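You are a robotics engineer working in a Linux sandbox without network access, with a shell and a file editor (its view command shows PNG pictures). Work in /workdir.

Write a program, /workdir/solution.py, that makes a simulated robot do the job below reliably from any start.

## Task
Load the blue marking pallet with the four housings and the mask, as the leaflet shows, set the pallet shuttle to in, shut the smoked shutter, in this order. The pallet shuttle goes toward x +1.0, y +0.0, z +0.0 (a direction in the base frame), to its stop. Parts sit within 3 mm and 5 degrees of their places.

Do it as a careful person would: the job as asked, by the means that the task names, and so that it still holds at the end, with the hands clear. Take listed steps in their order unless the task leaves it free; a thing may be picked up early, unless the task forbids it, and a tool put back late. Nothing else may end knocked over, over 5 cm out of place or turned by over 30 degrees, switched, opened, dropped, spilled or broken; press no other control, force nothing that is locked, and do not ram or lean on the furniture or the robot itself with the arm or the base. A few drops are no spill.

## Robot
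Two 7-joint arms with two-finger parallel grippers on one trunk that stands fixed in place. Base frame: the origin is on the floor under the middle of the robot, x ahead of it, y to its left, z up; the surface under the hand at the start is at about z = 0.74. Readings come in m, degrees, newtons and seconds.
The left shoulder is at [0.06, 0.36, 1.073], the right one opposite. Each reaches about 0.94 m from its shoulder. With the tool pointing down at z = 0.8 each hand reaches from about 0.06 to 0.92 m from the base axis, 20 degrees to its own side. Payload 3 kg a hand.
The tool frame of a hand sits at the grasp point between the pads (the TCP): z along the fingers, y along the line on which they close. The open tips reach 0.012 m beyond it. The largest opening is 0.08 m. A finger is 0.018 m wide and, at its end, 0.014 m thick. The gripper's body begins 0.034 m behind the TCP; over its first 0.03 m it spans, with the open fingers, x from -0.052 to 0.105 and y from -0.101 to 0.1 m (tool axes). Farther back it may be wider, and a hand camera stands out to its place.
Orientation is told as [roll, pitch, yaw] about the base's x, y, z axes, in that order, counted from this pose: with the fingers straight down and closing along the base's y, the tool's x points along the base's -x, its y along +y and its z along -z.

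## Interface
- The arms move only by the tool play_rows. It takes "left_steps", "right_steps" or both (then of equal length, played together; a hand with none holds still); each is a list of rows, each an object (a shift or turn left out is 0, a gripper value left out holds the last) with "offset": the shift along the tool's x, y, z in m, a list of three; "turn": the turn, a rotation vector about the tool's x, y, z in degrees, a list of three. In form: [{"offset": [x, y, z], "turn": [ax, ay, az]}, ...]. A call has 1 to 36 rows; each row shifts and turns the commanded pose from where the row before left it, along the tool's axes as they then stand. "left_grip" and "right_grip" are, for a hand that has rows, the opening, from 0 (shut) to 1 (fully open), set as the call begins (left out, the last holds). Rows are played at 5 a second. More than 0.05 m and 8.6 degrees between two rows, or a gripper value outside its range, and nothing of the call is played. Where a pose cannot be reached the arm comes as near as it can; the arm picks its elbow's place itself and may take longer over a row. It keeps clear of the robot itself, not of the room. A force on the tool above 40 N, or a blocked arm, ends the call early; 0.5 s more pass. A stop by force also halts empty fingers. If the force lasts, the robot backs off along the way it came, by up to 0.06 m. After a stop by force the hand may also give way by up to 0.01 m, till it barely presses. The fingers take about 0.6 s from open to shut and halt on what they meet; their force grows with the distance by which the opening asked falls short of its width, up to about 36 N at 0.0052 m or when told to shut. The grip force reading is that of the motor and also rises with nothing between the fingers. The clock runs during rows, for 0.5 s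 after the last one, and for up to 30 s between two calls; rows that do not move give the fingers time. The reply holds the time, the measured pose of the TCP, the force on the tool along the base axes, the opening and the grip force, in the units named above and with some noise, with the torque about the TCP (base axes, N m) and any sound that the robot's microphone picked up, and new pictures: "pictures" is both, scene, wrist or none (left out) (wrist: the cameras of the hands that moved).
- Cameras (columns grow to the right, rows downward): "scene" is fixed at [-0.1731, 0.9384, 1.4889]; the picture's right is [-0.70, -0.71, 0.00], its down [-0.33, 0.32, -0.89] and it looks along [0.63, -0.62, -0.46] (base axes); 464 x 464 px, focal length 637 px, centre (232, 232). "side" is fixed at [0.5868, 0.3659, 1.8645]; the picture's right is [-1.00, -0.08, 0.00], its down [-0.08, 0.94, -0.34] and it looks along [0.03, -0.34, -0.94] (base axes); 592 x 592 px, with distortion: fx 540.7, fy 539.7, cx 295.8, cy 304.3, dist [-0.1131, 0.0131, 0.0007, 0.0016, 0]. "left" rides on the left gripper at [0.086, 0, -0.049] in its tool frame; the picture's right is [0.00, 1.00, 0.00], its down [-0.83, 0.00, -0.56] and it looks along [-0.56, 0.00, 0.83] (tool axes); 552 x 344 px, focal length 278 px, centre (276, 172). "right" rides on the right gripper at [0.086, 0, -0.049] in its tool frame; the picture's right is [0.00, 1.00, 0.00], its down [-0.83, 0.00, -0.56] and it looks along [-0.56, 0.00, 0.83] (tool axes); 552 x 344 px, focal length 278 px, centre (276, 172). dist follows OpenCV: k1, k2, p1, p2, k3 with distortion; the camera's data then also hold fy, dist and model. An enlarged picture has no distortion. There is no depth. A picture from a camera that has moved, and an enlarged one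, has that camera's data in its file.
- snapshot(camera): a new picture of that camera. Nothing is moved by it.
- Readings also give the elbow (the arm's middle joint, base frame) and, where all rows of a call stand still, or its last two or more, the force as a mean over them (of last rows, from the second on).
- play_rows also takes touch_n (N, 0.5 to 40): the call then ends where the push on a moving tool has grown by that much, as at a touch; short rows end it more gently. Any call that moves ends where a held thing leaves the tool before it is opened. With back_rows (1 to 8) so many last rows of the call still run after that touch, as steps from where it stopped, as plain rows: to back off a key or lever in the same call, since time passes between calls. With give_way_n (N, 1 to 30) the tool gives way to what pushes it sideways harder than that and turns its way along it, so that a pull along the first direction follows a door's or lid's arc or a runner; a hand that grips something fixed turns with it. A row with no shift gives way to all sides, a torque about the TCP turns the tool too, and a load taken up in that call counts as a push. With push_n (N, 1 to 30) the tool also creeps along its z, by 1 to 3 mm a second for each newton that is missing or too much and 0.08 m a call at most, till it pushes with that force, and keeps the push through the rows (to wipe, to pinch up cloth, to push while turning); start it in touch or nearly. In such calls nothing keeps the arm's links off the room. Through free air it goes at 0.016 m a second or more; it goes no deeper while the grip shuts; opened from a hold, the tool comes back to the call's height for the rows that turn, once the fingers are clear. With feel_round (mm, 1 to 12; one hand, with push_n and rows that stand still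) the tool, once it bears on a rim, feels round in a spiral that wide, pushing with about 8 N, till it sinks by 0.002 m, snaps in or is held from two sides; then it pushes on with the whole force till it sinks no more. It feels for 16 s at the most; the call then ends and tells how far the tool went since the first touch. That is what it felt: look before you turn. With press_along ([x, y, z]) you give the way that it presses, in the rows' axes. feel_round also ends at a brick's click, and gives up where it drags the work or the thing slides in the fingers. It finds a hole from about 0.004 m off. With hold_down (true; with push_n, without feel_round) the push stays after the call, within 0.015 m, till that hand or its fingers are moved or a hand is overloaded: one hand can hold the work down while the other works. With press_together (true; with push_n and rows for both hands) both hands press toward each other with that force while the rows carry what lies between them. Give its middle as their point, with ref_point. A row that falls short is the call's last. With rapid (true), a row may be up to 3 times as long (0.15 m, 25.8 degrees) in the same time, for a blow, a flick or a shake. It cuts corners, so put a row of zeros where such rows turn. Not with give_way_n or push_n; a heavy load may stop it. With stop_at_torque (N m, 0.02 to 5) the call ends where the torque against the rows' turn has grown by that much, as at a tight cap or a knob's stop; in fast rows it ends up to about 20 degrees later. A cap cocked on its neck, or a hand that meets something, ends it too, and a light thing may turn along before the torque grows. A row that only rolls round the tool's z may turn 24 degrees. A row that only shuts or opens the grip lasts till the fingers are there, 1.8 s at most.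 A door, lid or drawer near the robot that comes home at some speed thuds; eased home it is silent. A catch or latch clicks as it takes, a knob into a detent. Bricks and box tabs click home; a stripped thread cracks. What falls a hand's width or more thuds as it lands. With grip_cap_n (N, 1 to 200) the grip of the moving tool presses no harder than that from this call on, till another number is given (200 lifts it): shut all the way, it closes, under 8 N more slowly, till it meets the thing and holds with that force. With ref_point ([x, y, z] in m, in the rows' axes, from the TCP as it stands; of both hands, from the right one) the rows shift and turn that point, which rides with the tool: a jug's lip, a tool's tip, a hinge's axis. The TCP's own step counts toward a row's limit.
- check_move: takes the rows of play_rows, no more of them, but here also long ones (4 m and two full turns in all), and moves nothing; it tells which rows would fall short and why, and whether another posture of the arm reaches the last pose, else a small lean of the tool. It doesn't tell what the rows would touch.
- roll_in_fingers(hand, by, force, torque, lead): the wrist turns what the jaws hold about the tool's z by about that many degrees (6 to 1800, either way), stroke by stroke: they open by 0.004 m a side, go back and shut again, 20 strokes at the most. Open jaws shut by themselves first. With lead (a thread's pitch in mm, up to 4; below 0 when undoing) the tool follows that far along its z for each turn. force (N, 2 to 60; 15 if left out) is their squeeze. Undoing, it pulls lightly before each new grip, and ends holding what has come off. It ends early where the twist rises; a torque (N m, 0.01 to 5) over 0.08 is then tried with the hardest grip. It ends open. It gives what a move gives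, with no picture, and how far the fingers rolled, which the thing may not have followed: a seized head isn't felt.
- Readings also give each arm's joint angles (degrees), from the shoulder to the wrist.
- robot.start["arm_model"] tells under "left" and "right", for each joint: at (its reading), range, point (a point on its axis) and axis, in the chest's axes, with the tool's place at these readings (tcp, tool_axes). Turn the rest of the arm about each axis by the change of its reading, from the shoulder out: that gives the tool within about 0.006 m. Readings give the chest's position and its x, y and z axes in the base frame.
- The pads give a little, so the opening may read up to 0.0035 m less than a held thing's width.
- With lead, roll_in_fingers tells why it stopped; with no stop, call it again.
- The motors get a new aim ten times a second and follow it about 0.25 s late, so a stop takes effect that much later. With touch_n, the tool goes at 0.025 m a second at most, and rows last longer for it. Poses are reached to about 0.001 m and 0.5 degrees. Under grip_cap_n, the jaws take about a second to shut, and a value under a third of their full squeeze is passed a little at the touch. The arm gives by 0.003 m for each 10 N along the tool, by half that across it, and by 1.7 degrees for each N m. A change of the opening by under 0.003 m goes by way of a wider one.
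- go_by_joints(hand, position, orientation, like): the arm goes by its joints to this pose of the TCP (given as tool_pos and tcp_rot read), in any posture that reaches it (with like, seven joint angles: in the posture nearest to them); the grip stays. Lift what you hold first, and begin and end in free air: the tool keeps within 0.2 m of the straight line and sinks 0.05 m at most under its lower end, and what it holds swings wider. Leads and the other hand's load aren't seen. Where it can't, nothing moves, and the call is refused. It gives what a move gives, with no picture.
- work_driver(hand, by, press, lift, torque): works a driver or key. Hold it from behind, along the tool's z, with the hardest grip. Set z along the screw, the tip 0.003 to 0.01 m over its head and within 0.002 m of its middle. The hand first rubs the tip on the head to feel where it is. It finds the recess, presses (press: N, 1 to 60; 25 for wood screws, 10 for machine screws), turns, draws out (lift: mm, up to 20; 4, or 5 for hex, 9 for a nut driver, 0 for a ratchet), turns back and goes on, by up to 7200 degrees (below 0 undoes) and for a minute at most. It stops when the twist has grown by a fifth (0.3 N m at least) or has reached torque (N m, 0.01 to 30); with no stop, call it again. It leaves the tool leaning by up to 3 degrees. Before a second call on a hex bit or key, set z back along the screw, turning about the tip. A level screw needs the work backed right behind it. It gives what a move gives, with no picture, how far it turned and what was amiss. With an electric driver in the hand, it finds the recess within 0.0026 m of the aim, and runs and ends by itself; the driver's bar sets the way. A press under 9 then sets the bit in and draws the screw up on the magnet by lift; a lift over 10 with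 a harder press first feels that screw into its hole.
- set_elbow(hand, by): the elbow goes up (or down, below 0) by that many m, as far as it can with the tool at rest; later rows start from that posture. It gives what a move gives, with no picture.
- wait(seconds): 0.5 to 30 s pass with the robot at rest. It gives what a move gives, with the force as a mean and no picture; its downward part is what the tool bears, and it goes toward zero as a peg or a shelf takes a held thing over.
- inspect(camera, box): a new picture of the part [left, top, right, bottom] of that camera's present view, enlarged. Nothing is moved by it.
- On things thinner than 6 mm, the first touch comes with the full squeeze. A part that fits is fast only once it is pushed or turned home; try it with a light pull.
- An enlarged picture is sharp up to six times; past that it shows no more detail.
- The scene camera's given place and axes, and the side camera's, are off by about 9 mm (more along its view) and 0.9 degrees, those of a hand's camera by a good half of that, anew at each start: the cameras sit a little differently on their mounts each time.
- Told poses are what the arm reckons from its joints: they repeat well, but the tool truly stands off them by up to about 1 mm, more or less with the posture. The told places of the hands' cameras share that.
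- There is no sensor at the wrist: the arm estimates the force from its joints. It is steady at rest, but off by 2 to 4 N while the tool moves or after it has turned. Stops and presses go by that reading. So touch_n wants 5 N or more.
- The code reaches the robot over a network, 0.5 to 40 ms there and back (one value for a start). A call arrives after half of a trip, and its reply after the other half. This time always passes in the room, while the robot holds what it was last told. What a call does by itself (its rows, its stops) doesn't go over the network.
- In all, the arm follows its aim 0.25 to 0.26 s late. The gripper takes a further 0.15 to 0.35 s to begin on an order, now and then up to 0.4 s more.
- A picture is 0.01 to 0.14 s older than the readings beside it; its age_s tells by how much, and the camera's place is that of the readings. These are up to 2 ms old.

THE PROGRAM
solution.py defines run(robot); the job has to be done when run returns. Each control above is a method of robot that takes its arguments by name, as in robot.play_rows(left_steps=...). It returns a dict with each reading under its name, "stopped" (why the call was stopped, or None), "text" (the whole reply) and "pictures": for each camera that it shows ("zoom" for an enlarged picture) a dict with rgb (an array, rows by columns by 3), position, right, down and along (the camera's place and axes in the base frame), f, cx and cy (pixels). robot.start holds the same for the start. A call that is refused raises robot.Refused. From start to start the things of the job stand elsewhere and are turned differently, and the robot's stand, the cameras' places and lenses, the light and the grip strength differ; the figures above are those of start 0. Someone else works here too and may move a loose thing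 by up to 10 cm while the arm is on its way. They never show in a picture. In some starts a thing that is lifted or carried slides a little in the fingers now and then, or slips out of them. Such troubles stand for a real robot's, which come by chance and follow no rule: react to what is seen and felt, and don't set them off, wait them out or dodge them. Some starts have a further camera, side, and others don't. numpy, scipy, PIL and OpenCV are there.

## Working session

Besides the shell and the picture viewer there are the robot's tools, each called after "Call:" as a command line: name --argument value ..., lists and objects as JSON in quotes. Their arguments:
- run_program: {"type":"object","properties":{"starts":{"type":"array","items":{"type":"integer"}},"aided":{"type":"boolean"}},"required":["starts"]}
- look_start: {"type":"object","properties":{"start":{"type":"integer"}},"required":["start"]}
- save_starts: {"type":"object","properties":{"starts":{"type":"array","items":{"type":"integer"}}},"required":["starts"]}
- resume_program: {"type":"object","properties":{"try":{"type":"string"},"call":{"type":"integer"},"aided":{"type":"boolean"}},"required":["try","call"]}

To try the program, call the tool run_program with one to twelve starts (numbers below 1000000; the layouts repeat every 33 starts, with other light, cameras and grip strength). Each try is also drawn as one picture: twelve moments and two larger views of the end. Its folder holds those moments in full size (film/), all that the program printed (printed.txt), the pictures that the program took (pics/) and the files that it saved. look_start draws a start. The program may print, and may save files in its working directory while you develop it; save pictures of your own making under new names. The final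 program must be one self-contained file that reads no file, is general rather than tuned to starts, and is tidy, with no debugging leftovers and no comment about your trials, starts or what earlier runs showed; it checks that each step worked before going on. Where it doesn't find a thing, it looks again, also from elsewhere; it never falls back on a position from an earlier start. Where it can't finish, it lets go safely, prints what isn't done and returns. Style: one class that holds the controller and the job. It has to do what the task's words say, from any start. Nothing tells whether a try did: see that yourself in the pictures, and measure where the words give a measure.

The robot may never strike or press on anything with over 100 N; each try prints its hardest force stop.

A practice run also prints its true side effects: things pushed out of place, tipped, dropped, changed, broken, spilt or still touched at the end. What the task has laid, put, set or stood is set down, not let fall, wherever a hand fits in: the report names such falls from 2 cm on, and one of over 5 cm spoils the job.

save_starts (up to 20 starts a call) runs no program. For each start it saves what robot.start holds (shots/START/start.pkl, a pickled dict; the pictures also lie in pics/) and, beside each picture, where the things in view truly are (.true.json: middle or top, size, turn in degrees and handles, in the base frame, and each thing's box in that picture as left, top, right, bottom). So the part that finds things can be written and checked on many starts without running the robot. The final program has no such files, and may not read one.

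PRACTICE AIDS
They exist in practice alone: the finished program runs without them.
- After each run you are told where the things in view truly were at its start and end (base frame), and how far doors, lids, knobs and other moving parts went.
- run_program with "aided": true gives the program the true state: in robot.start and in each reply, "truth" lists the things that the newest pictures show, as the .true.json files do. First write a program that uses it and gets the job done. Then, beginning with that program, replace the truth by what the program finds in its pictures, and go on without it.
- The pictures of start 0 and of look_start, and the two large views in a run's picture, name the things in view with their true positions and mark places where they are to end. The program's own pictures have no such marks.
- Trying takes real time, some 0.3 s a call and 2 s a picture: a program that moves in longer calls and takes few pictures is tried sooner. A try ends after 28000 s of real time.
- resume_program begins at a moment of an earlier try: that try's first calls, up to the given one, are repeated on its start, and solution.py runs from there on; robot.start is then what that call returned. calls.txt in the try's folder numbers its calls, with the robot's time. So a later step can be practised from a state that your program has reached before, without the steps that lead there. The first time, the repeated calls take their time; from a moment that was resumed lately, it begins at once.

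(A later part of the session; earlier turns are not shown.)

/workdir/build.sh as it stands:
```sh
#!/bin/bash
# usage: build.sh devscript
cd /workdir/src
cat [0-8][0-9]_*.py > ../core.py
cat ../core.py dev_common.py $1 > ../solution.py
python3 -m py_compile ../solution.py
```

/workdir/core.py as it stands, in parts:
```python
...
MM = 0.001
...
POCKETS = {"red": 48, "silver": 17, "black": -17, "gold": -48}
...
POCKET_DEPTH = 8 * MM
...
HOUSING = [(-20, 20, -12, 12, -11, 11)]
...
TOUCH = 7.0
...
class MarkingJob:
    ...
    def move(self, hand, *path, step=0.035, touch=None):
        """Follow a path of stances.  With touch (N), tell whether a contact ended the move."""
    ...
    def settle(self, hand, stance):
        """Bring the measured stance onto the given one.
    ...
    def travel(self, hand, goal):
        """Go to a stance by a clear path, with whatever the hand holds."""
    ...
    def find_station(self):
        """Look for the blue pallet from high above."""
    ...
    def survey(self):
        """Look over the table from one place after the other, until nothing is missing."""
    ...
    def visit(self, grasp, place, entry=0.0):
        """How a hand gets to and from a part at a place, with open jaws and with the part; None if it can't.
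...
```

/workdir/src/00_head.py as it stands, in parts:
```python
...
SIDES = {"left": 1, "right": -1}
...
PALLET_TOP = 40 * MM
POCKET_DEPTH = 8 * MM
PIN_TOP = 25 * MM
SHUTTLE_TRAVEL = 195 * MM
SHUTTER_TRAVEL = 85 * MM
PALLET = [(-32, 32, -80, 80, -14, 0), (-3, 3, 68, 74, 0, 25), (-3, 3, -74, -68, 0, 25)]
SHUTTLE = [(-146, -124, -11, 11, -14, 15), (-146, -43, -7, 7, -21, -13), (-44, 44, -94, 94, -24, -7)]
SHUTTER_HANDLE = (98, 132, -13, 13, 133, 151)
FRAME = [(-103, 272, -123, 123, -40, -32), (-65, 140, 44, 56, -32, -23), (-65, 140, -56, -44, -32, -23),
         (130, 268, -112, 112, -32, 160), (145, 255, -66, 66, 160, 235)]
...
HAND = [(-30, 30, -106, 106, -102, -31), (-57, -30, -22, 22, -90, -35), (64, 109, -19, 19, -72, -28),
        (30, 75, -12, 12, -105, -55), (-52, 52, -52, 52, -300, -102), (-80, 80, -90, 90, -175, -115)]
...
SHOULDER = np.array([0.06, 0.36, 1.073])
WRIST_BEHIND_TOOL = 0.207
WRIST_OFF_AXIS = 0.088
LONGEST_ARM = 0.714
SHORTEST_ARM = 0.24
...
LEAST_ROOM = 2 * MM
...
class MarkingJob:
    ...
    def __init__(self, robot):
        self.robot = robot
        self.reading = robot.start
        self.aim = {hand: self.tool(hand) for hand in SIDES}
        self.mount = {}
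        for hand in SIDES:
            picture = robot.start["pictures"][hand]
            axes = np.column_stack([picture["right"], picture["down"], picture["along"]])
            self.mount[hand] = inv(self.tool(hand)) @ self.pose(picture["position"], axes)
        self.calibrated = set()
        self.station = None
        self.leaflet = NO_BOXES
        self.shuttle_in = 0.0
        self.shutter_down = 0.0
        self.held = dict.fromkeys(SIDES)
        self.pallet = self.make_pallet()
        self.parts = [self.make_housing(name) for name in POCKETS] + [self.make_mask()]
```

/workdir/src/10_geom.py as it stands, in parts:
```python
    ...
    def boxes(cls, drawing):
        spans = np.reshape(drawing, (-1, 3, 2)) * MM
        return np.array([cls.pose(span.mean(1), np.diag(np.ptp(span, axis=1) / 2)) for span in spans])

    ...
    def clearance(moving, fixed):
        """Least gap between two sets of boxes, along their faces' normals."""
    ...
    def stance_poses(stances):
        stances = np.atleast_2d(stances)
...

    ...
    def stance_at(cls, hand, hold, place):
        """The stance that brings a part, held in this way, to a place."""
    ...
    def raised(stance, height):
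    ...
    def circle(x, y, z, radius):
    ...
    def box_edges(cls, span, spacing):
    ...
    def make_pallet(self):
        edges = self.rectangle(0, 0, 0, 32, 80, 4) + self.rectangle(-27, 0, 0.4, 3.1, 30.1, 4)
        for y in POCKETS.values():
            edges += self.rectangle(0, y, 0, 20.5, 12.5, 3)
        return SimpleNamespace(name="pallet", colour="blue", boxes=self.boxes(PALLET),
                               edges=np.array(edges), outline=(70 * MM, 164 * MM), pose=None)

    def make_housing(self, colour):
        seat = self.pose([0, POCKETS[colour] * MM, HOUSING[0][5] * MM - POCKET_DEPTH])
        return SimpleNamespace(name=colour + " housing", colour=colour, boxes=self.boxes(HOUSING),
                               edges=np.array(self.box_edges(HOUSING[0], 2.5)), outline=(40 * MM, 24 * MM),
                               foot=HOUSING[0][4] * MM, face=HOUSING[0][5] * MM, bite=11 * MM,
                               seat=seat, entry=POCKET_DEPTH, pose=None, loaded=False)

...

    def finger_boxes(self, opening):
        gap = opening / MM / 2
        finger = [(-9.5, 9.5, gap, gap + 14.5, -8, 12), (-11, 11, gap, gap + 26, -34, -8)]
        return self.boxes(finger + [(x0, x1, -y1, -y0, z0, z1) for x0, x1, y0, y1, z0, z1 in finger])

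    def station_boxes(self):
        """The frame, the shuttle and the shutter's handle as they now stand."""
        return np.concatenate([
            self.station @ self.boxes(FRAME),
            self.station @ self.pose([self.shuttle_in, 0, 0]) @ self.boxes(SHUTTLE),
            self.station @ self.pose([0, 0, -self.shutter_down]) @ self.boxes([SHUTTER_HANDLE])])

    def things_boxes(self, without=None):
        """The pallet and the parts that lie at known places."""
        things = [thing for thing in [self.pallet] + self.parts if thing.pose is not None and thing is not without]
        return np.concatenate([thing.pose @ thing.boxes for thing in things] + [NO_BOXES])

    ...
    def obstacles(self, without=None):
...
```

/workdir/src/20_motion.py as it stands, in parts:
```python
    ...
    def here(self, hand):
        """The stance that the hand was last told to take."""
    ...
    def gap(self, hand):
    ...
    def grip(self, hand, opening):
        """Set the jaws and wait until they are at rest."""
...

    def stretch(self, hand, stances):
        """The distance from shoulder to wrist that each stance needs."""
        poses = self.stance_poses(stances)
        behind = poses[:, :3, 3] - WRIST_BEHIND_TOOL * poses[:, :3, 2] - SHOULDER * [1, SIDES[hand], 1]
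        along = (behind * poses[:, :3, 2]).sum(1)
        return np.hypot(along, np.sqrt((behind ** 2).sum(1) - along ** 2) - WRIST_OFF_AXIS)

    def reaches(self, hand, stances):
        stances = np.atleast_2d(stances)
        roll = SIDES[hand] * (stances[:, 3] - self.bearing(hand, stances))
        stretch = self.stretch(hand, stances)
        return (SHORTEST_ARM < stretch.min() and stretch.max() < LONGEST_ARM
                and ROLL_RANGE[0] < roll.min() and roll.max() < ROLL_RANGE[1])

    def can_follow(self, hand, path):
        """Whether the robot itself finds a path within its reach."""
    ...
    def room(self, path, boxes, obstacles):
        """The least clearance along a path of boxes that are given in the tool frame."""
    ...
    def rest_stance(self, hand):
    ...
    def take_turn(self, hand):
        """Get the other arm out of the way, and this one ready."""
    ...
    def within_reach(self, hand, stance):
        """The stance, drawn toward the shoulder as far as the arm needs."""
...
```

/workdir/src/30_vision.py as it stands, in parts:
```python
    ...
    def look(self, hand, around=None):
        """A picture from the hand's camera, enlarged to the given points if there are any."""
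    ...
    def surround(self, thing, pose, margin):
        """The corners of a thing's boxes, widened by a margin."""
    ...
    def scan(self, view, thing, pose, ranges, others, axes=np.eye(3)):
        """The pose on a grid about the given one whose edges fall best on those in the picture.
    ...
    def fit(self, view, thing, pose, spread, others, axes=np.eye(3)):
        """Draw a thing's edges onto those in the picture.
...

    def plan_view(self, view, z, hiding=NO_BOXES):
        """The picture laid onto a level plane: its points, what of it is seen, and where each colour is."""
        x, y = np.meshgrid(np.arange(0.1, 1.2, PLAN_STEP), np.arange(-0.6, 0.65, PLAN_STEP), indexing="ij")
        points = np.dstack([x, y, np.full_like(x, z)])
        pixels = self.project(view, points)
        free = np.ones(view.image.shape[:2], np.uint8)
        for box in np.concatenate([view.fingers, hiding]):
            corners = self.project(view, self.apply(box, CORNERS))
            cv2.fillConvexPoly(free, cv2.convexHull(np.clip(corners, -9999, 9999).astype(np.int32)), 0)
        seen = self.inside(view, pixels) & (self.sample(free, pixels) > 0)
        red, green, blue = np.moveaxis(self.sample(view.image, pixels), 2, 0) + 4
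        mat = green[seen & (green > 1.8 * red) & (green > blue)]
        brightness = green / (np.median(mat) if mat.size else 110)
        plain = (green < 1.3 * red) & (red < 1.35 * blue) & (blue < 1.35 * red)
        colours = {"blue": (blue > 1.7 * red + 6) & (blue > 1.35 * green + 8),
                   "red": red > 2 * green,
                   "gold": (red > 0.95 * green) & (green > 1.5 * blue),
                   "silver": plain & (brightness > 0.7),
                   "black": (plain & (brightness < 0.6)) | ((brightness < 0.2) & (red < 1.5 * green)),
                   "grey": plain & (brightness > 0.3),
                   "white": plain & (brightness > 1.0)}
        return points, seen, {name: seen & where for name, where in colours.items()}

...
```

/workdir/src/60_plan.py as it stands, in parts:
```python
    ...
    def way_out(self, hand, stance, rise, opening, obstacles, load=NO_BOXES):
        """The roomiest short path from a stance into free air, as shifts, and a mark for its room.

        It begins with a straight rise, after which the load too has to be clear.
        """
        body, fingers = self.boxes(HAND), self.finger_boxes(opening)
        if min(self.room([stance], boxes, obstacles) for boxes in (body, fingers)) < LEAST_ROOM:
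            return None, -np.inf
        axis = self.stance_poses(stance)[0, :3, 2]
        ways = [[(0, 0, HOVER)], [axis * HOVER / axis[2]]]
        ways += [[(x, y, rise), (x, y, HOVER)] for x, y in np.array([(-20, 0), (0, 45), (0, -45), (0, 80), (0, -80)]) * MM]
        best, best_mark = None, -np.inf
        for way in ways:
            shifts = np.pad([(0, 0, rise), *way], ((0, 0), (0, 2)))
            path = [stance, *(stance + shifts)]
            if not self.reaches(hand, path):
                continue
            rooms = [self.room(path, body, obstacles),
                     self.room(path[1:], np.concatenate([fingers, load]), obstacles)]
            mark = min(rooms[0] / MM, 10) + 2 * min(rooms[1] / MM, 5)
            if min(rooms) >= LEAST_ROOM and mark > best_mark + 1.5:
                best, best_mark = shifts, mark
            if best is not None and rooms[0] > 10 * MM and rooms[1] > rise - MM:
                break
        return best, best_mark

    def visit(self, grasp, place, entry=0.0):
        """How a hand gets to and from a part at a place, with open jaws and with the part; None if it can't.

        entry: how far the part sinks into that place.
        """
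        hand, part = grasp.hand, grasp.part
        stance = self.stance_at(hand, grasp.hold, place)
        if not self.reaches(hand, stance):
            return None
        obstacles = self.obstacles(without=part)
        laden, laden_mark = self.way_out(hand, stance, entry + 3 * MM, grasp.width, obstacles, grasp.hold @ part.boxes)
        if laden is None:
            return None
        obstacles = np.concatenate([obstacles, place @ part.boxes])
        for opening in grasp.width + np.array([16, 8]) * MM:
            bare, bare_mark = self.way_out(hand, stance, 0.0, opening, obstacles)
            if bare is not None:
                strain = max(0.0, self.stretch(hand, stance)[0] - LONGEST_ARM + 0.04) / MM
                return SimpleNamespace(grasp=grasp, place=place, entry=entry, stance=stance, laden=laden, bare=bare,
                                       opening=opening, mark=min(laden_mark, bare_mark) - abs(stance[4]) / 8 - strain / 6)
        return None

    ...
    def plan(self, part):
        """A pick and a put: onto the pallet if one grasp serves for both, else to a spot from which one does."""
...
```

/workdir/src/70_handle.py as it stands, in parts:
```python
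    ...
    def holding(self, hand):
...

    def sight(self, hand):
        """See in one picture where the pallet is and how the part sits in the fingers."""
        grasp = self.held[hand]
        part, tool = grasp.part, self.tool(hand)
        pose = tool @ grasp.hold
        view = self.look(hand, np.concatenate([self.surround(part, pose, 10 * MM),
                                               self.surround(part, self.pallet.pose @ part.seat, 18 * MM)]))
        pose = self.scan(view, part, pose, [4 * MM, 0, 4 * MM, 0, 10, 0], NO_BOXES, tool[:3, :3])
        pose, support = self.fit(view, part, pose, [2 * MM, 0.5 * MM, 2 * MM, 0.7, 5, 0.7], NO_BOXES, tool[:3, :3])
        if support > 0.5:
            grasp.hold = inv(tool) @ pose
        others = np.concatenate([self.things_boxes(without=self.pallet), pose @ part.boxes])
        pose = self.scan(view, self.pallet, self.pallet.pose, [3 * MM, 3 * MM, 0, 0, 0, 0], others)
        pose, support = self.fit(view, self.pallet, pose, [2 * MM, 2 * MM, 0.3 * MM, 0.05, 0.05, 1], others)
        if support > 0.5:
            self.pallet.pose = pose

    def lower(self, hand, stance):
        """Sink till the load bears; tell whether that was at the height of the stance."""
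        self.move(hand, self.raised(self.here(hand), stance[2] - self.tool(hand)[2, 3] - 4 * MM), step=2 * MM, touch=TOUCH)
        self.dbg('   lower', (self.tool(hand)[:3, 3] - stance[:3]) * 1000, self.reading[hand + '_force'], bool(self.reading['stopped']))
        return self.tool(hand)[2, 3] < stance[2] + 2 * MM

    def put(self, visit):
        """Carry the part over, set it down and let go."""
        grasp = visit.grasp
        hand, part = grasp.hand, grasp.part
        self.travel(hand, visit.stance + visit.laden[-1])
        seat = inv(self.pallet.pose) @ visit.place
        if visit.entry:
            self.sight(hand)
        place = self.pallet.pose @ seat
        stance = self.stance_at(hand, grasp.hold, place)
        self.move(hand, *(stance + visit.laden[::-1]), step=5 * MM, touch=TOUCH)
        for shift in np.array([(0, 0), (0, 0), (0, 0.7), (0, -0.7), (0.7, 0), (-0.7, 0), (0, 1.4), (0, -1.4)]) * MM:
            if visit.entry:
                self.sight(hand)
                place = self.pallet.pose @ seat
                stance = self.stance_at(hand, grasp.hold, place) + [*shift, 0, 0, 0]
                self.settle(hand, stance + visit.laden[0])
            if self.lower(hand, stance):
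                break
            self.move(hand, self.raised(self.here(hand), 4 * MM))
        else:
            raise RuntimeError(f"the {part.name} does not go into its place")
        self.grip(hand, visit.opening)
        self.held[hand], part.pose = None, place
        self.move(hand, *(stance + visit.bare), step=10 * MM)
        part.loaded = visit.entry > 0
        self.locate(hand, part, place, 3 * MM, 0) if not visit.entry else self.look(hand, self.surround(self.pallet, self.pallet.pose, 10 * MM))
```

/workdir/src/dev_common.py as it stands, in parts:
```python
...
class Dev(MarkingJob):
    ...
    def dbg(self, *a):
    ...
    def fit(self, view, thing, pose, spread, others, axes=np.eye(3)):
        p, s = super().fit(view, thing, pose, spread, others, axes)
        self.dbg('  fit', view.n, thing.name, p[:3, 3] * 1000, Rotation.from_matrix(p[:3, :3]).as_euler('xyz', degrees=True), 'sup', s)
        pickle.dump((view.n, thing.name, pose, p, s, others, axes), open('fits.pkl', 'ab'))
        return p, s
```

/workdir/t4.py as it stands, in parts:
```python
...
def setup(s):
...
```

View /workdir/v/a.png

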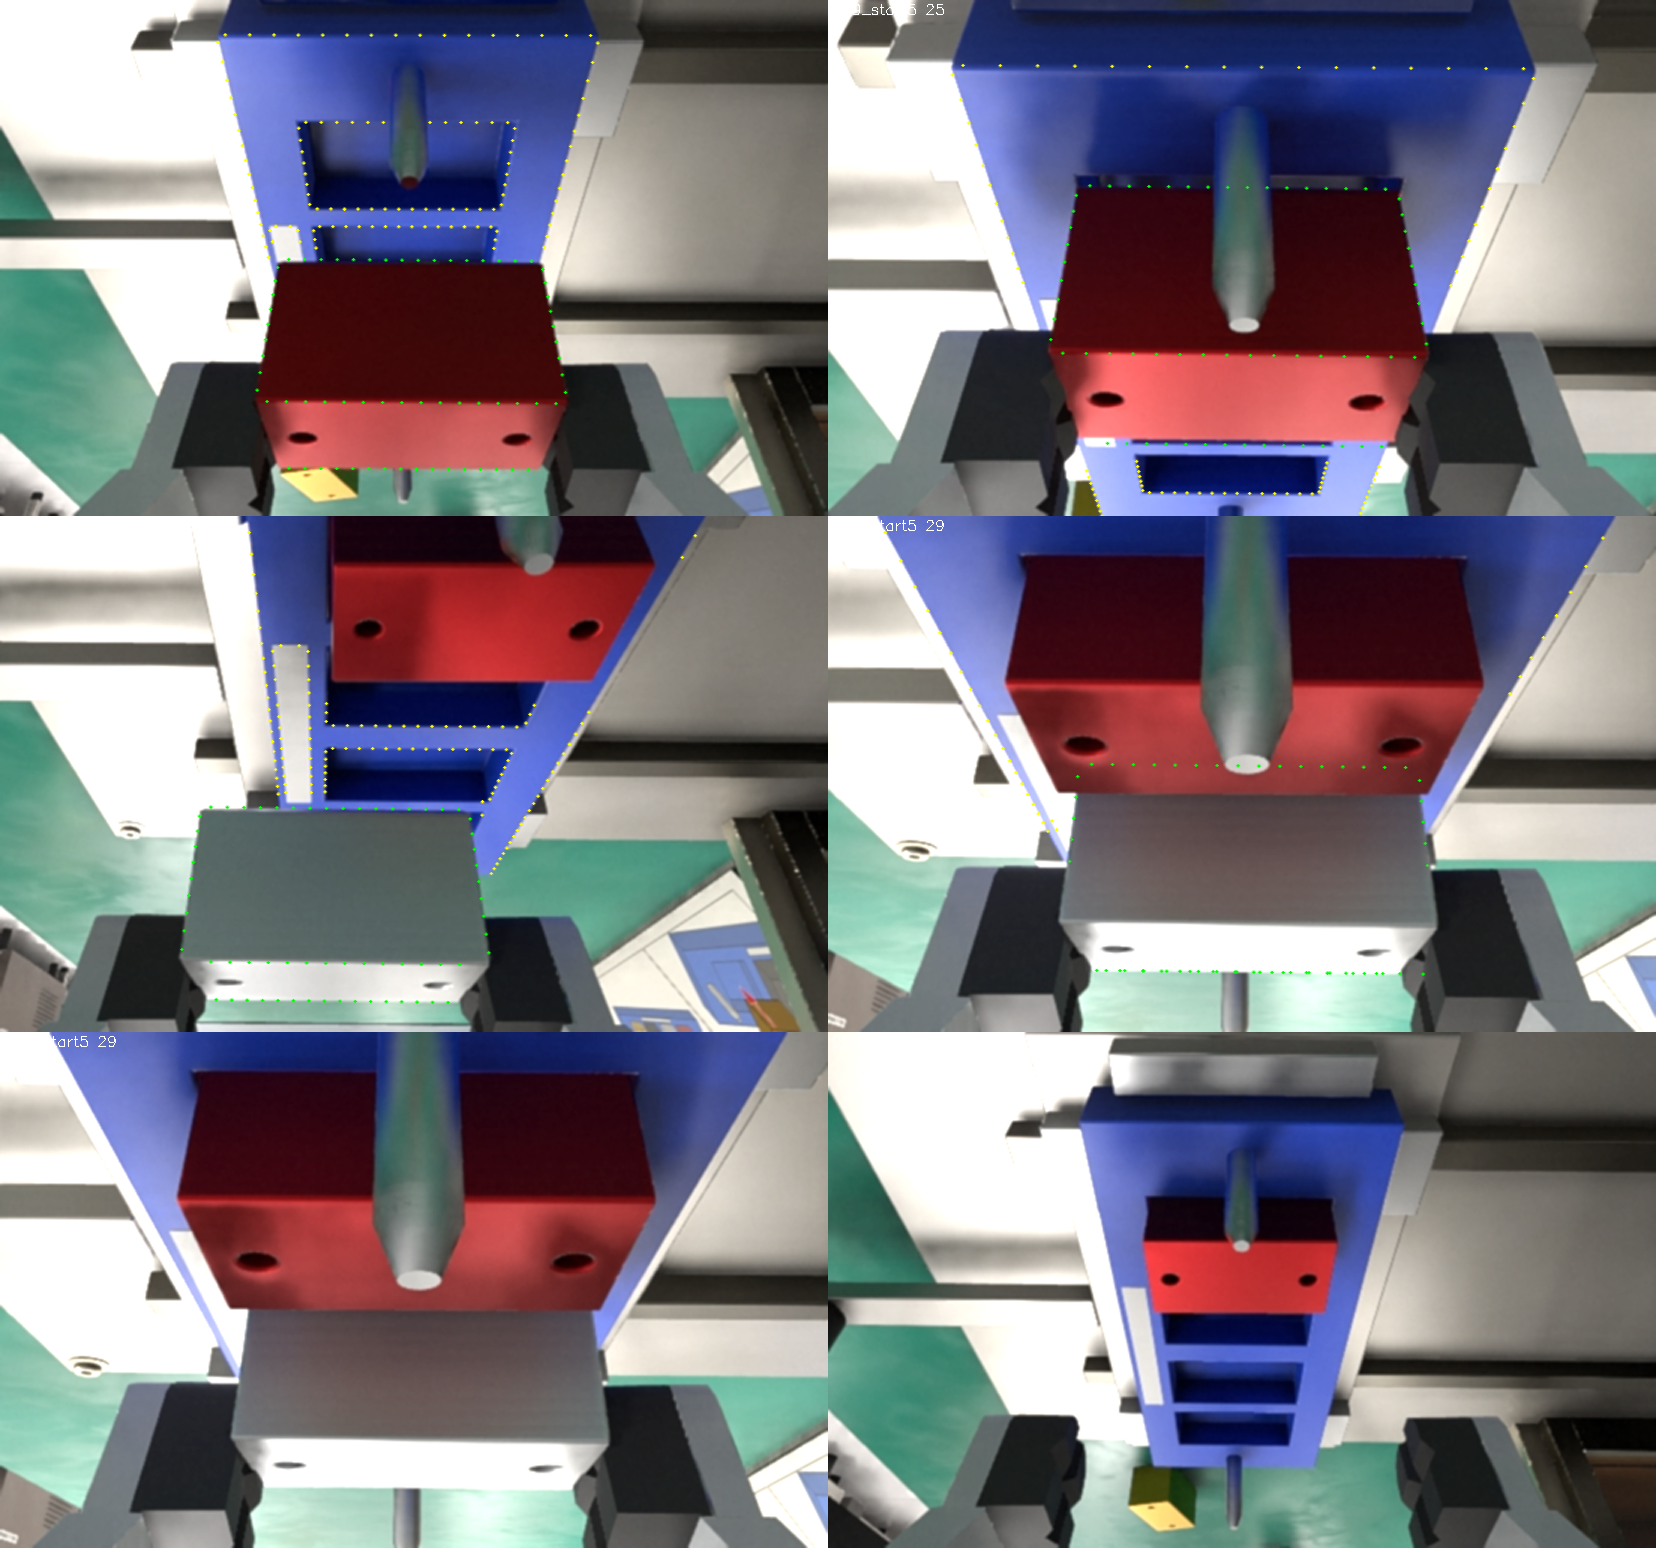

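```bash
cd /workdir && python3 - <<'EOF'
p='src/30_vision.py'; s=open(p).read()
s=s.replace('''    def plan_view(''','''    def track(self, view, thing, pose, spread, ranges, others, axes=np.eye(3)):
        """Fit a thing where it is expected, or anywhere within the ranges if the picture clearly says so."""
        near, near_support = self.fit(view, thing, pose, spread, others, axes)
        far = self.scan(view, thing, pose, ranges, others, axes)
        far, far_support = self.fit(view, thing, far, np.maximum(spread, np.array(ranges) / 2), others, axes)
        return (far, far_support) if far_support > near_support + 0.1 else (near, near_support)

    def plan_view(''')
open(p,'w').write(s)
p='src/10_geom.py'; s=open(p).read()
s=s.replace('''        seat = self.pose([0, POCKETS[colour] * MM, HOUSING[0][5] * MM - POCKET_DEPTH])
''','''        seat = self.pose([0, POCKETS[colour] * MM, HOUSING[0][5] * MM - POCKET_DEPTH])
        edges = self.box_edges(HOUSING[0], 2.5) + self.circle(15, 0, 11, 1.7) + self.circle(-15, 0, 11, 1.7)
''').replace("edges=np.array(self.box_edges(HOUSING[0], 2.5)), outline","edges=np.array(edges), outline")
open(p,'w').write(s)
p='src/70_handle.py'; s=open(p).read()
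a=s.index('    def sight('); b=s.index('    def lower(')
s=s[:a]+'''    def sight(self, hand):
        """See in one picture where the pallet is and how the part sits in the fingers."""
        grasp = self.held[hand]
        part, tool = grasp.part, self.tool(hand)
        pose = tool @ grasp.hold
        view = self.look(hand, np.concatenate([self.surround(part, pose, 10 * MM),
                                               self.surround(self.pallet, self.pallet.pose, 3 * MM)]))
        pose, support = self.track(view, part, pose, [0.5 * MM, 0.5 * MM, 0.3 * MM, 0.5, 0.5, 0.5],
                                   [5 * MM, 0, 6 * MM, 0, 16, 0], self.things_boxes(), tool[:3, :3])
        d = inv(tool) @ pose; self.dbg('   hold change', (d[:3, 3] - grasp.hold[:3, 3]) * 1000, Rotation.from_matrix(d[:3, :3] @ grasp.hold[:3, :3].T).as_rotvec(degrees=True), support)
        if support > 0.5:
            grasp.hold = inv(tool) @ pose
        others = np.concatenate([self.things_boxes(without=self.pallet), pose @ part.boxes])
        pose, support = self.track(view, self.pallet, self.pallet.pose, [MM, MM, 0.3 * MM, 0.05, 0.05, 0.5],
                                   [3 * MM, 3 * MM, 0, 0, 0, 2], others)
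        if support > 0.5:
            self.pallet.pose = pose

'''+s[b:]
a=s.index('        self.travel(hand, visit.stance + visit.laden[-1])'); b=s.index('        else:\n            raise RuntimeError(f"the {part.name} does not go')
s=s[:a]+'''        self.travel(hand, visit.stance + visit.laden[-1])
        seat = inv(self.pallet.pose) @ visit.place
        for shift in np.array([(0, 0), (0, 0), (0, 0.7), (0, -0.7), (0.7, 0), (-0.7, 0), (0, 1.4), (0, -1.4)]) * MM:
            if visit.entry:
                self.sight(hand)
            place = self.pallet.pose @ seat
            stance = self.stance_at(hand, grasp.hold, place) + [*shift, 0, 0, 0]
            self.move(hand, *(stance + visit.laden[::-1]), step=5 * MM, touch=TOUCH)
            if visit.entry:
                self.settle(hand, stance + visit.laden[0])
            if self.lower(hand, stance):
                break
            self.move(hand, *(stance + visit.laden), step=10 * MM)
'''+s[b:]
open(p,'w').write(s)
p='src/dev_common.py'; s=open(p).read()
s=s.replace("        self.dbg('  fit'","        self.dbg('    fit'")
open(p,'w').write(s)
EOF
./build.sh dev_load.py
```

```text
(no output)
```

Call:
run_program --starts '[5,7,21]'

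```text
start 5: the program ran to its end; ended at 219 s after 149 calls; force stops 0; side effects: none; picture: runs/010_start5/film.png
truly, at the start (base frame, m): sensor housing middle [0.523, 0.266, 0.751], turned 75.0 degrees; sensor housing middle [0.572, -0.245, 0.751], turned -167.0 degrees; sensor housing middle [0.475, 0.322, 0.751], turned 68.0 degrees; sensor housing middle [0.496, -0.099, 0.751], turned 19.0 degrees; marking mask middle [0.634, 0.319, 0.751], turned -87.0 degrees; pallet shuttle middle [0.523, 0.09, 0.763], slid to 0.0 (shut 0.0, open 0.195); smoked shutter middle [0.668, 0.09, 0.894], slid to 0.0846 (shut 0.0, open 0.085); marking pallet middle [0.535, 0.09, 0.785], turned -90.0 degrees; leaflet middle [0.796, -0.281, 0.873], turned -90.0 degrees
truly, at the end (base frame, m): sensor housing middle [0.536, 0.139, 0.782], turned 90.0 degrees; sensor housing middle [0.536, 0.108, 0.782], turned 90.0 degrees; sensor housing middle [0.536, 0.074, 0.782], turned 90.0 degrees; sensor housing middle [0.536, 0.043, 0.782], turned 90.0 degrees; marking mask middle [0.536, 0.091, 0.804], turned -90.0 degrees; pallet shuttle middle [0.523, 0.09, 0.763], slid to 0.0002 (shut 0.0, open 0.195); smoked shutter middle [0.668, 0.09, 0.894], slid to 0.0846 (shut 0.0, open 0.085); marking pallet middle [0.535, 0.091, 0.785], turned -90.0 degrees; reflector box middle [0.507, -0.728, 0.751], turned -85.0 degrees; leaflet middle [0.796, -0.281, 0.873], turned -90.0 degrees
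truly, parts that move: pallet shuttle slides from 0 (shut) to 195 (open) mm: 0 at the start, 0 to 0.3 on the way, 0.2 at the end; smoked shutter slides from 0 (shut) to 85 (open) mm: 84.6 at the start, 84.6 to 84.6 on the way, 84.6 at the end

start 7: the program ran to its end; ended at 217 s after 151 calls; force stops 0; side effects: none; picture: runs/010_start7/film.png
truly, at the start (base frame, m): sensor housing middle [0.577, 0.351, 0.751], turned -54.0 degrees; sensor housing middle [0.481, -0.026, 0.751], turned 127.0 degrees; sensor housing middle [0.493, 0.225, 0.751], turned -145.0 degrees; sensor housing middle [0.618, -0.093, 0.751], turned 81.0 degrees; marking mask middle [0.767, 0.317, 0.751], turned -21.0 degrees; pallet shuttle middle [0.623, 0.09, 0.763], slid to 0.0 (shut 0.0, open 0.195); smoked shutter middle [0.768, 0.09, 0.894], slid to 0.0846 (shut 0.0, open 0.085); marking pallet middle [0.635, 0.09, 0.785], turned -90.0 degrees
truly, at the end (base frame, m): sensor housing middle [0.636, 0.139, 0.782], turned -90.0 degrees; sensor housing middle [0.636, 0.107, 0.782], turned 90.0 degrees; sensor housing middle [0.635, 0.074, 0.782], turned -90.0 degrees; sensor housing middle [0.636, 0.043, 0.782], turned 90.0 degrees; marking mask middle [0.636, 0.09, 0.804], turned -90.0 degrees; pallet shuttle middle [0.623, 0.09, 0.763], slid to 0.0001 (shut 0.0, open 0.195); smoked shutter middle [0.768, 0.09, 0.894], slid to 0.0846 (shut 0.0, open 0.085); marking pallet middle [0.635, 0.09, 0.785], turned -90.0 degrees
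truly, parts that move: pallet shuttle slides from 0 (shut) to 195 (open) mm: 0 at the start, 0 to 0.2 on the way, 0.1 at the end; smoked shutter slides from 0 (shut) to 85 (open) mm: 84.6 at the start, 84.6 to 84.6 on the way, 84.6 at the end

start 21: the program ran to its end; ended at 69 s after 45 calls; force stops 0; side effects: none; picture: runs/010_start21/film.png
truly, at the start (base frame, m): sensor housing middle [0.58, 0.17, 0.751], turned -141.0 degrees; sensor housing middle [0.522, -0.273, 0.751], turned -88.0 degrees; sensor housing middle [0.495, 0.265, 0.751], turned -4.0 degrees; sensor housing middle [0.652, -0.201, 0.751], turned 34.0 degrees; marking mask middle [0.791, 0.259, 0.751], turned -135.0 degrees; pallet shuttle middle [0.523, -0.01, 0.763], slid to 0.0 (shut 0.0, open 0.195); smoked shutter middle [0.668, -0.01, 0.894], slid to 0.0846 (shut 0.0, open 0.085); marking pallet middle [0.535, -0.01, 0.785], turned -90.0 degrees
truly, at the end (base frame, m): sensor housing middle [0.558, 0.176, 0.751], turned -137.0 degrees; sensor housing middle [0.522, -0.273, 0.751], turned -88.0 degrees; sensor housing middle [0.495, 0.265, 0.751], turned -4.0 degrees; sensor housing middle [0.652, -0.201, 0.751], turned 34.0 degrees; marking mask middle [0.791, 0.259, 0.751], turned -135.0 degrees; pallet shuttle middle [0.523, -0.01, 0.763], slid to 0.0 (shut 0.0, open 0.195); smoked shutter middle [0.668, -0.01, 0.894], slid to 0.0846 (shut 0.0, open 0.085); marking pallet middle [0.535, -0.01, 0.785], turned -90.0 degrees
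truly, parts that move: pallet shuttle slides from 0 (shut) to 195 (open) mm: 0 at the start, 0 to 0 on the way, 0 at the end; smoked shutter slides from 0 (shut) to 85 (open) mm: 84.6 at the start, 84.6 to 84.6 on the way, 84.6 at the end
TROUBLE stopped in row 7 (right hand): the held thing left the tool; the commanded pose is now the measured one
```

```bash
cd /workdir && for s in 5 7; do grep -v "fit .* pallet\|calib" runs/010_start$s/log.txt | grep "hold\|lower\|TROU\|picked\|end"| cut -c1-150; done; tail -8 runs/010_start21/log.txt; tail -8 runs/010_start21/calls.txt | cut -c1-400
```

```text
[62] picked 39.2
[65]    hold change [ 0.05 -0.24  0.03] [-0.1   0.14  0.04] 0.9
[74]    lower [ 0.67 -0.2  -0.97] [0.4, -0.8, 1.2] True
[93] picked 39.2
[98]    hold change [-0.4  -0.25 -0.18] [ 0.08  0.09 -0.07] 0.77
[108]    lower [ 0.6   0.08 -0.87] [-0.6, 0.4, 0.4] True
[124] picked 39.2
[128]    hold change [-0.3  -0.24 -0.14] [-0.01  0.11 -0.03] 0.77
[138]    lower [-0.37 -0.15  6.38] [-0.3, -1.5, 3.0] True
[139]    hold change [-0.06 -0.04 -0.02] [-0.02  0.02  0.01] 0.75
[150]    lower [ 0.15 -0.69 -0.97] [-0.6, -1.1, 0.5] True
[167] picked 39.2
[170]    hold change [-0.72 -0.15  0.79] [-0.03 -0.47  0.  ] 0.86
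[180]    lower [ 0.63 -0.81 -1.63] [-0.1, -1.2, -0.2] True
[199] picked 11.6
[204]    hold change [ 1.01 -0.21 -0.74] [ 0.11  0.02 -0.28] 0.86
[214]    lower [0.64 0.16 0.42] [-1.3, 0.2, -0.2] True
[218] end 7.72
[63] picked 39.1
[66]    hold change [-1.37 -0.09  0.24] [-0.12  0.37  0.07] 0.79
[75]    lower [ 0.54 -0.33 -1.24] [-0.2, -0.3, -0.4] True
[92] picked 39.1
[94]    hold change [-0.4  -0.09 -0.11] [-0.06  0.15  0.02] 0.77
[104]    lower [ 0.77 -0.55 -1.2 ] [-1.1, -0.1, 0.0] True
[122] picked 39.1
[125]    hold change [-1.66  0.02  1.27] [-0.12  0.05  0.09] 0.81
[135]    lower [ 0.37 -1.26  4.83] [-1.8, 2.0, 0.8] True
[137]    hold change [-0.01  0.01  0.  ] [-0.12 -0.01  0.09] 0.86
[147]    lower [-0.09 -1.09 -2.24] [-2.1, -3.4, 2.5] False
[165] picked 39.1
[168]    hold change [-0.28 -0.1   0.8 ] [-0.05 -0.7   0.01] 0.84
[177]    lower [-0.03 -0.4  -1.5 ] [-2.6, 0.8, 1.8] True
[198] picked 11.7
[203]    hold change [ 0.37 -0.16 -0.15] [ 0.05 -0.12  0.03] 0.82
[213]    lower [ 0.62 -0.31  0.2 ] [-0.8, 0.7, 0.2] True
[217] end 7.85
[45] calib left [-3.54  2.1   6.94] [-0.64  0.58 -0.17] [535.71  -9.94 779.94] 0.55 0.28
[48]     fit 15 mask [791.85 262.9  740.06] [ -0.     0.   135.43] sup 0.85
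[48]     fit 16 black housing [495.62 265.69 750.98] [ 0.   -0.   86.82] sup 0.83
[48]     fit 17 red housing [581.11 171.48 750.98] [  0.    -0.   129.39] sup 0.71
[48] plan red housing right [579.07 169.8  766.19 219.39  32.  ] [535.23  40.71 798.15  90.55  32.  ] 0.01
[61]     fit 18 red housing [580.2  170.36 750.83] [  0.    -0.   128.77] sup 0.96
[68] picked 39.5
[69] TROUBLE stopped in row 7 (right hand): the held thing left the tool; the commanded pose is now the measured one
38 59.6 s play_rows
39 60.6 s wait
40 60.6 s inspect
41 63.2 s play_rows
42 64.8 s play_rows
43 65.8 s wait
44 67.5 s play_rows
45 69.4 s play_rows
```

View /workdir/runs/010_start21/film.png

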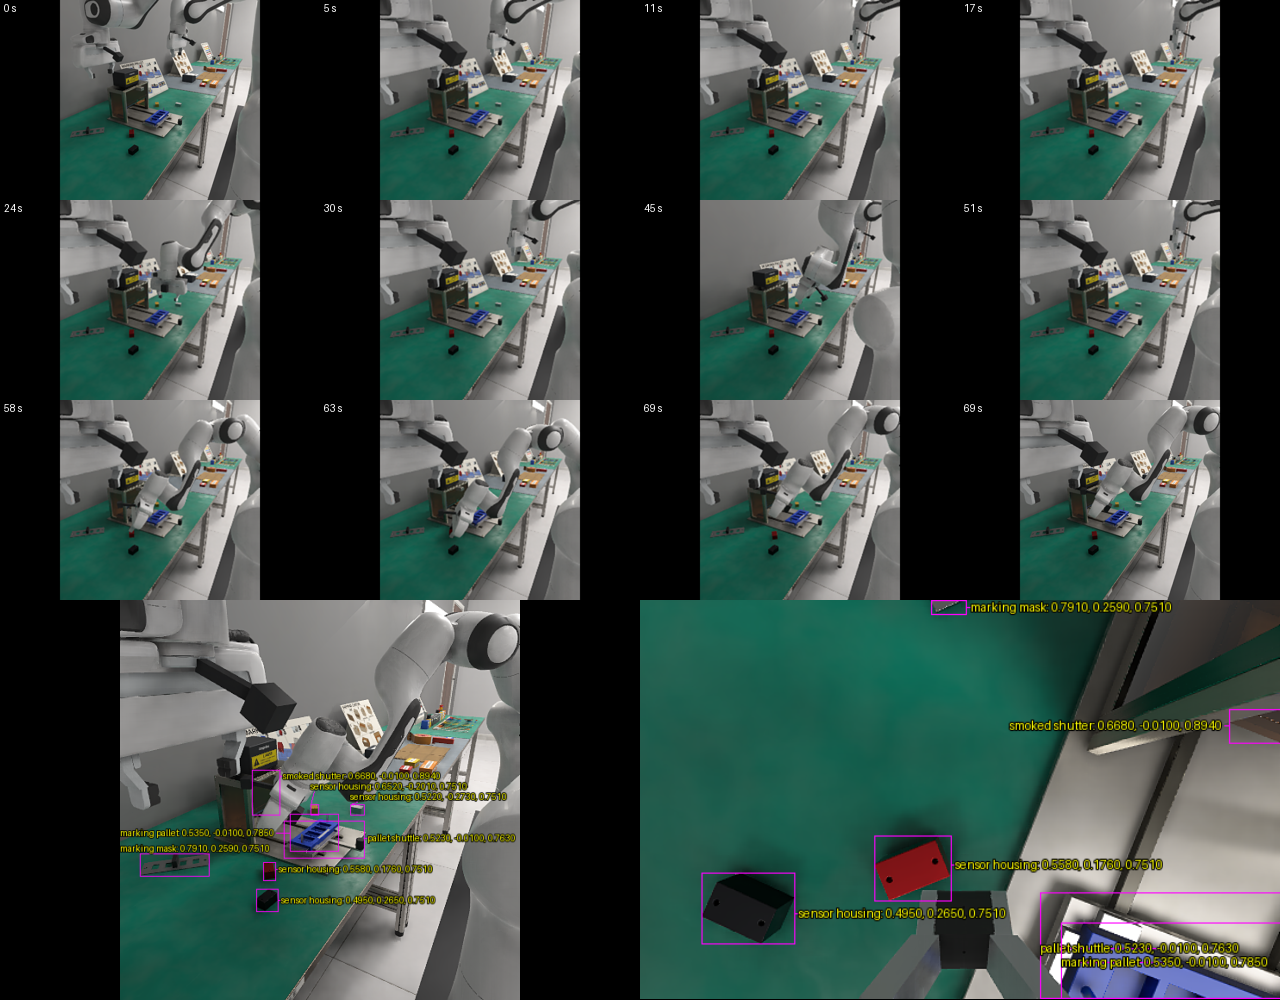

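```bash
cd /workdir && python3 - <<'EOF'
p='src/00_head.py'; s=open(p).read()
s=s.replace("POCKET_DEPTH = 8 * MM","POCKET_DEPTH = 9 * MM")
s=s.replace('''SHUTTLE_TRAVEL = 195 * MM
SHUTTER_TRAVEL = 85 * MM
''','')
s=s.replace("SHUTTER_HANDLE = (98, 132, -13, 13, 133, 151)","SHUTTER = [(98, 132, -13, 13, 133, 151)]")
s=s.replace('''        self.shuttle_in = 0.0
        self.shutter_down = 0.0
''','''        self.shuttle = self.make_slider("shuttle", SHUTTLE, (-135, 0, 7), (195, 0, 0), (-15, -20, -25))
        self.shutter = self.make_slider("shutter", SHUTTER, (107, 0, 143), (0, 0, -85), (-40, -45, -50))
''')
s=s.replace("LONGEST_ARM = 0.714","ARM_RADIUS = 0.07\nLONGEST_ARM = 0.714")
open(p,'w').write(s)
p='src/10_geom.py'; s=open(p).read()
a=s.index('    def station_boxes('); b=s.index('    def things_boxes(')
s=s[:a]+'''    def station_boxes(self):
        """The frame, the shuttle and the shutter's handle as they now stand."""
        sliders = [self.pose(slider.shift) @ slider.boxes for slider in (self.shuttle, self.shutter)]
        return self.station @ np.concatenate([self.boxes(FRAME), *sliders])

'''+s[b:]
s=s.replace('''    def finger_boxes(''','''    def make_slider(self, name, drawing, hold, travel, tilts):
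        """A thing on runners, with its handle (the first box), where to hold that, and how to lean for it."""
        return SimpleNamespace(name=name, boxes=self.boxes(drawing), edges=np.array(self.box_edges(drawing[0], 2.5)),
                               hold=np.array(hold) * MM, travel=np.array(travel) * MM, tilts=tilts, shift=np.zeros(3))

    def finger_boxes(''')
open(p,'w').write(s)
p='src/20_motion.py'; s=open(p).read()
a=s.index('    def stretch('); b=s.index('    def reaches(')
s=s[:a]+'''    def arm_lines(self, hand, stances):
        """For each stance, the line from the shoulder to the wrist."""
        poses = self.stance_poses(stances)
        axes = poses[:, :3, 2]
        behind = poses[:, :3, 3] - WRIST_BEHIND_TOOL * axes - SHOULDER * [1, SIDES[hand], 1]
        across = behind - axes * (behind * axes).sum(1, keepdims=True)
        return behind - WRIST_OFF_AXIS * across / norm(across, axis=1, keepdims=True)

    def stretch(self, hand, stances):
        return norm(self.arm_lines(hand, stances), axis=1)

    def arm_box(self, hand, stance):
        """A box about the wrist and the forearm; the elbow lies above it."""
        line = self.arm_lines(hand, stance)[0]
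        along = line / norm(line)
        level = np.cross([0, 0, 1], along)
        axes = np.column_stack([along, level / norm(level), np.cross(along, level / norm(level))])
        middle = SHOULDER * [1, SIDES[hand], 1] + line - along * (0.15 - ARM_RADIUS)
        return self.pose(middle, axes * [0.15, ARM_RADIUS + 0.03, ARM_RADIUS])

'''+s[b:]
open(p,'w').write(s)
p='src/60_plan.py'; s=open(p).read()
s=s.replace('''        if min(self.room([stance], boxes, obstacles) for boxes in (body, fingers)) < LEAST_ROOM:
            return None, -np.inf
''','''        arm_room = self.clearance(self.arm_box(hand, stance), obstacles)
        if min(self.room([stance], np.concatenate([body, fingers]), obstacles), arm_room) < LEAST_ROOM:
            return None, -np.inf
''')
s=s.replace("rooms = [self.room(path, body, obstacles),","rooms = [min(self.room(path, body, obstacles), arm_room / 2),")
s=s.replace('''                strain = max(0.0, self.stretch(hand, stance)[0] - LONGEST_ARM + 0.04) / MM
                return SimpleNamespace(grasp=grasp, place=place, entry=entry, stance=stance, laden=laden, bare=bare,
                                       opening=opening, mark=min(laden_mark, bare_mark) - abs(stance[4]) / 8 - strain / 6)
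''','''                return SimpleNamespace(grasp=grasp, place=place, entry=entry, stance=stance, laden=laden, bare=bare,
                                       opening=opening, mark=min(laden_mark, bare_mark) - self.strain(hand, stance))
''')
s=s.replace('''    def visit(self''','''    def strain(self, hand, stance):
        """Marks off for leaning, for an arm near its full length, and for reaching across the station."""
        stretch = self.stretch(hand, stance)[0] - LONGEST_ARM + 0.04
        across = SIDES[hand] * (self.station[1, 3] - stance[1]) - 0.05
        return abs(stance[4]) / 8 + max(0.0, stretch) / (6 * MM) + max(0.0, across) / (20 * MM)

    def visit(self''')
open(p,'w').write(s)
p='src/70_handle.py'; s=open(p).read()
a=s.index('    def lower('); b=s.index('    def put(')
s=s[:a]+'''    def lower(self, hand, stance):
        """Sink till the load bears, and on for as long as it gives; tell whether it got down to the stance."""
        height = np.inf
        while stance[2] + 1.5 * MM < self.tool(hand)[2, 3] < height - 0.7 * MM:
            height = self.tool(hand)[2, 3]
            self.move(hand, self.raised(self.here(hand), stance[2] - height - 4 * MM), step=2 * MM, touch=TOUCH)
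            self.dbg('   lower', (self.tool(hand)[:3, 3] - stance[:3]) * 1000, self.reading[hand + '_force'], bool(self.reading['stopped']))
        return self.tool(hand)[2, 3] < stance[2] + 2 * MM

'''+s[b:]
s=s.replace("[0.5 * MM, 0.5 * MM, 0.3 * MM, 0.5, 0.5, 0.5]","[MM, 0.5 * MM, 0.05 * MM, 0.5, 0.3, 0.5]")
s=s.replace('''        pose, support = self.track(view, part, pose,''','''        pickle.dump((view.n, part.name, pose), open('holds.pkl', 'ab'))
        pose, support = self.track(view, part, pose,''')
open(p,'w').write(s)
EOF
cat > src/75_slide.py <<'EOF'

    # ------------------------------------------------------------------ shuttle and shutter

    def shift_slider(self, slider, shift):
        """Note that a slider has moved, with all that rides on it."""
        if slider is self.shuttle:
            for thing in [self.pallet] + [part for part in self.parts if part.loaded]:
                thing.pose = self.pose(shift - slider.shift) @ thing.pose
        slider.shift = shift

    def plan_slide(self, slider):
        """The hand, the stance at the handle, the opening, and the ways in and out for a slide to the stop."""
        opening, shift = 2 * slider.boxes[0, 1, 1] + 16 * MM, slider.shift
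        now = self.obstacles()
        self.shift_slider(slider, slider.travel)
        then = self.obstacles()
        self.shift_slider(slider, shift)
        plans = []
        for hand, tilt in itertools.product(SIDES, slider.tilts):
            start, end = (np.array([*(self.station[:3, 3] + slider.hold + at), 0, tilt]) for at in (shift, slider.travel))
            way_in, in_mark = self.way_out(hand, start, 0.0, opening, now)
            way_out, out_mark = self.way_out(hand, end, 0.0, opening, then)
            if way_in is not None and way_out is not None:
                plans.append((min(in_mark, out_mark) - self.stretch(hand, end)[0] / 0.02, hand, start, end, way_in, way_out))
        for _, hand, start, end, way_in, way_out in sorted(plans, key=lambda plan: -plan[0]):
            if self.can_follow(hand, [start + way_in[-1], start, end]):
                return hand, start, end, opening, way_in, way_out
        raise RuntimeError(f"no hand can work the {slider.name}")

    def slide(self, slider):
        """Take a slider by its handle and ease it to its stop."""
        hand, start, end, opening, way_in, way_out = self.plan_slide(slider)
        self.dbg('slide', slider.name, hand, start * [1000, 1000, 1000, 1, 1], way_in[-1] * 1000, way_out[-1] * 1000)
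        self.take_turn(hand)
        self.travel(hand, start + way_in[-1])
        self.grip(hand, opening)
        self.look(hand, self.surround(slider, self.station, 20 * MM))
        if self.move(hand, *(start + way_in[::-1]), step=5 * MM, touch=TOUCH):
            raise RuntimeError(f"the fingers met something on the way to the {slider.name}")
        self.grip(hand, 0)
        self.dbg('gripped', self.gap(hand) * 1000, self.reading[hand + '_force'])
        self.look(hand)
        way = slider.travel / norm(slider.travel)
        first = self.tool(hand)[:3, 3]
        for s in list(np.arange(0.005, norm(slider.travel) - 0.01, 0.015)) + list(norm(slider.travel) + np.array([-0.009, -0.006, -0.003, 0, 0.003, 0.006])):
            t = self.move(hand, start + [*(way * s), 0, 0], step=3 * MM, touch=15)
            self.dbg('   ', s * 1000, (self.tool(hand)[:3, 3] - first) * 1000, self.reading[hand + '_force'], t, self.reading['text'][-150:] if 'sound' in self.reading['text'] or 'click' in self.reading['text'] else '')
            if t and s > norm(slider.travel) - 0.01: break
        self.grip(hand, opening)
        self.shift_slider(slider, slider.travel)
        self.move(hand, *(end + way_out), step=10 * MM)
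        self.look(hand)
        self.travel(hand, self.within_reach(hand, np.array([*(self.station[:3, 3] + [-0.02, 0, 0.16]), 0, -50])))
        self.look(hand)
EOF
cat > src/dev_load.py <<'EOF'
def run(robot):
    j = Dev(robot)
    try:
        j.find_station(); j.survey()
        for part in j.parts:
            for attempt in range(5):
                try:
                    j.survey()
                    pick, put = j.plan(part)
                    j.dbg('plan', part.name, pick.grasp.hand, pick.stance * [1000, 1000, 1000, 1, 1], put.stance * [1000, 1000, 1000, 1, 1], put.entry)
                    j.pick(pick); j.dbg('picked', j.gap(pick.grasp.hand) * 1000); j.put(put)
                    if part.loaded: break
                except RuntimeError as e:
                    j.dbg('TROUBLE', e); print('TROUBLE', e)
                    for h in SIDES:
                        if j.held[h]:
                            j.reading = robot.wait(seconds=1.0); j.look(h); j.dbg('gap', j.gap(h), j.here(h))
                            if j.holding(h): return
                            j.held[h] = None
                            j.move(h, j.raised(j.here(h), 0.005)); j.grip(h, 0.06)
                    for p in j.parts:
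                        if not p.loaded: p.pose = None
            else: return
        j.slide(j.shuttle); j.slide(j.shutter)
        for h in SIDES: j.travel(h, j.rest_stance(h))
    except Exception:
        traceback.print_exc()
    j.dbg('end', time.process_time())
EOF
./build.sh dev_load.py; cat > t5.py <<'EOF'
from t4 import *
for s in (0,2,3,5,10,17,23,8):
    j=setup(s)
    for p in j.parts: p.pose=j.pallet.pose@p.seat; p.loaded=True
    o=[s,j.station[:2,3]]
    for sl in (j.shuttle,j.shutter):
        try:
            h,a,b,op,wi,wo=j.plan_slide(sl); o+=[h,a[4],wi[-1][:3]*1000,wo[-1][:3]*1000,j.room([b],j.boxes(HAND),j.station@j.boxes(FRAME)).round(3),j.stretch(h,b)]
        except RuntimeError as e: o.append(e)
        j.shift_slider(sl,sl.travel)
    print(*o)
EOF
python3 t5.py
```

```text
0 [0.69 0.09] left -25.0 [ 0.  0. 40.] [ 0.  0. 40.] 0.018 [0.59] left -50.0 [ 0.  0. 40.] [ 0.  0. 40.] 0.013 [0.59]
2 [0.48 0.04] left -25.0 [ 0.  0. 40.] [ 0.  0. 40.] 0.018 [0.45] left -50.0 [ 0.  0. 40.] [ 0.  0. 40.] 0.013 [0.44]
3 [ 0.43 -0.01] right -25.0 [ 0.  0. 40.] [ 0.  0. 40.] 0.018 [0.43] right -50.0 [ 0.  0. 40.] [ 0.  0. 40.] 0.013 [0.42]
5 [0.54 0.09] left -25.0 [ 0.  0. 40.] [ 0.  0. 40.] 0.018 [0.46] left -50.0 [ 0.  0. 40.] [ 0.  0. 40.] 0.013 [0.46]
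10 [ 0.73 -0.01] right -25.0 [ 0.  0. 40.] [ 0.  0. 40.] 0.018 [0.67] right -50.0 [ 0.  0. 40.] [ 0.  0. 40.] 0.013 [0.67]
17 [ 0.73 -0.01] right -25.0 [ 0.  0. 40.] [ 0.  0. 40.] 0.018 [0.67] right -50.0 [ 0.  0. 40.] [ 0.  0. 40.] 0.013 [0.67]
23 [0.79 0.04] left -25.0 [ 0.  0. 40.] [ 0.  0. 40.] 0.018 [0.7] left -50.0 [ 0.  0. 40.] [ 0.  0. 40.] 0.013 [0.7]
8 [0.73 0.04] left -25.0 [ 0.  0. 40.] [ 0.  0. 40.] 0.018 [0.65] left -50.0 [ 0.  0. 40.] [ 0.  0. 40.] 0.013 [0.66]
```

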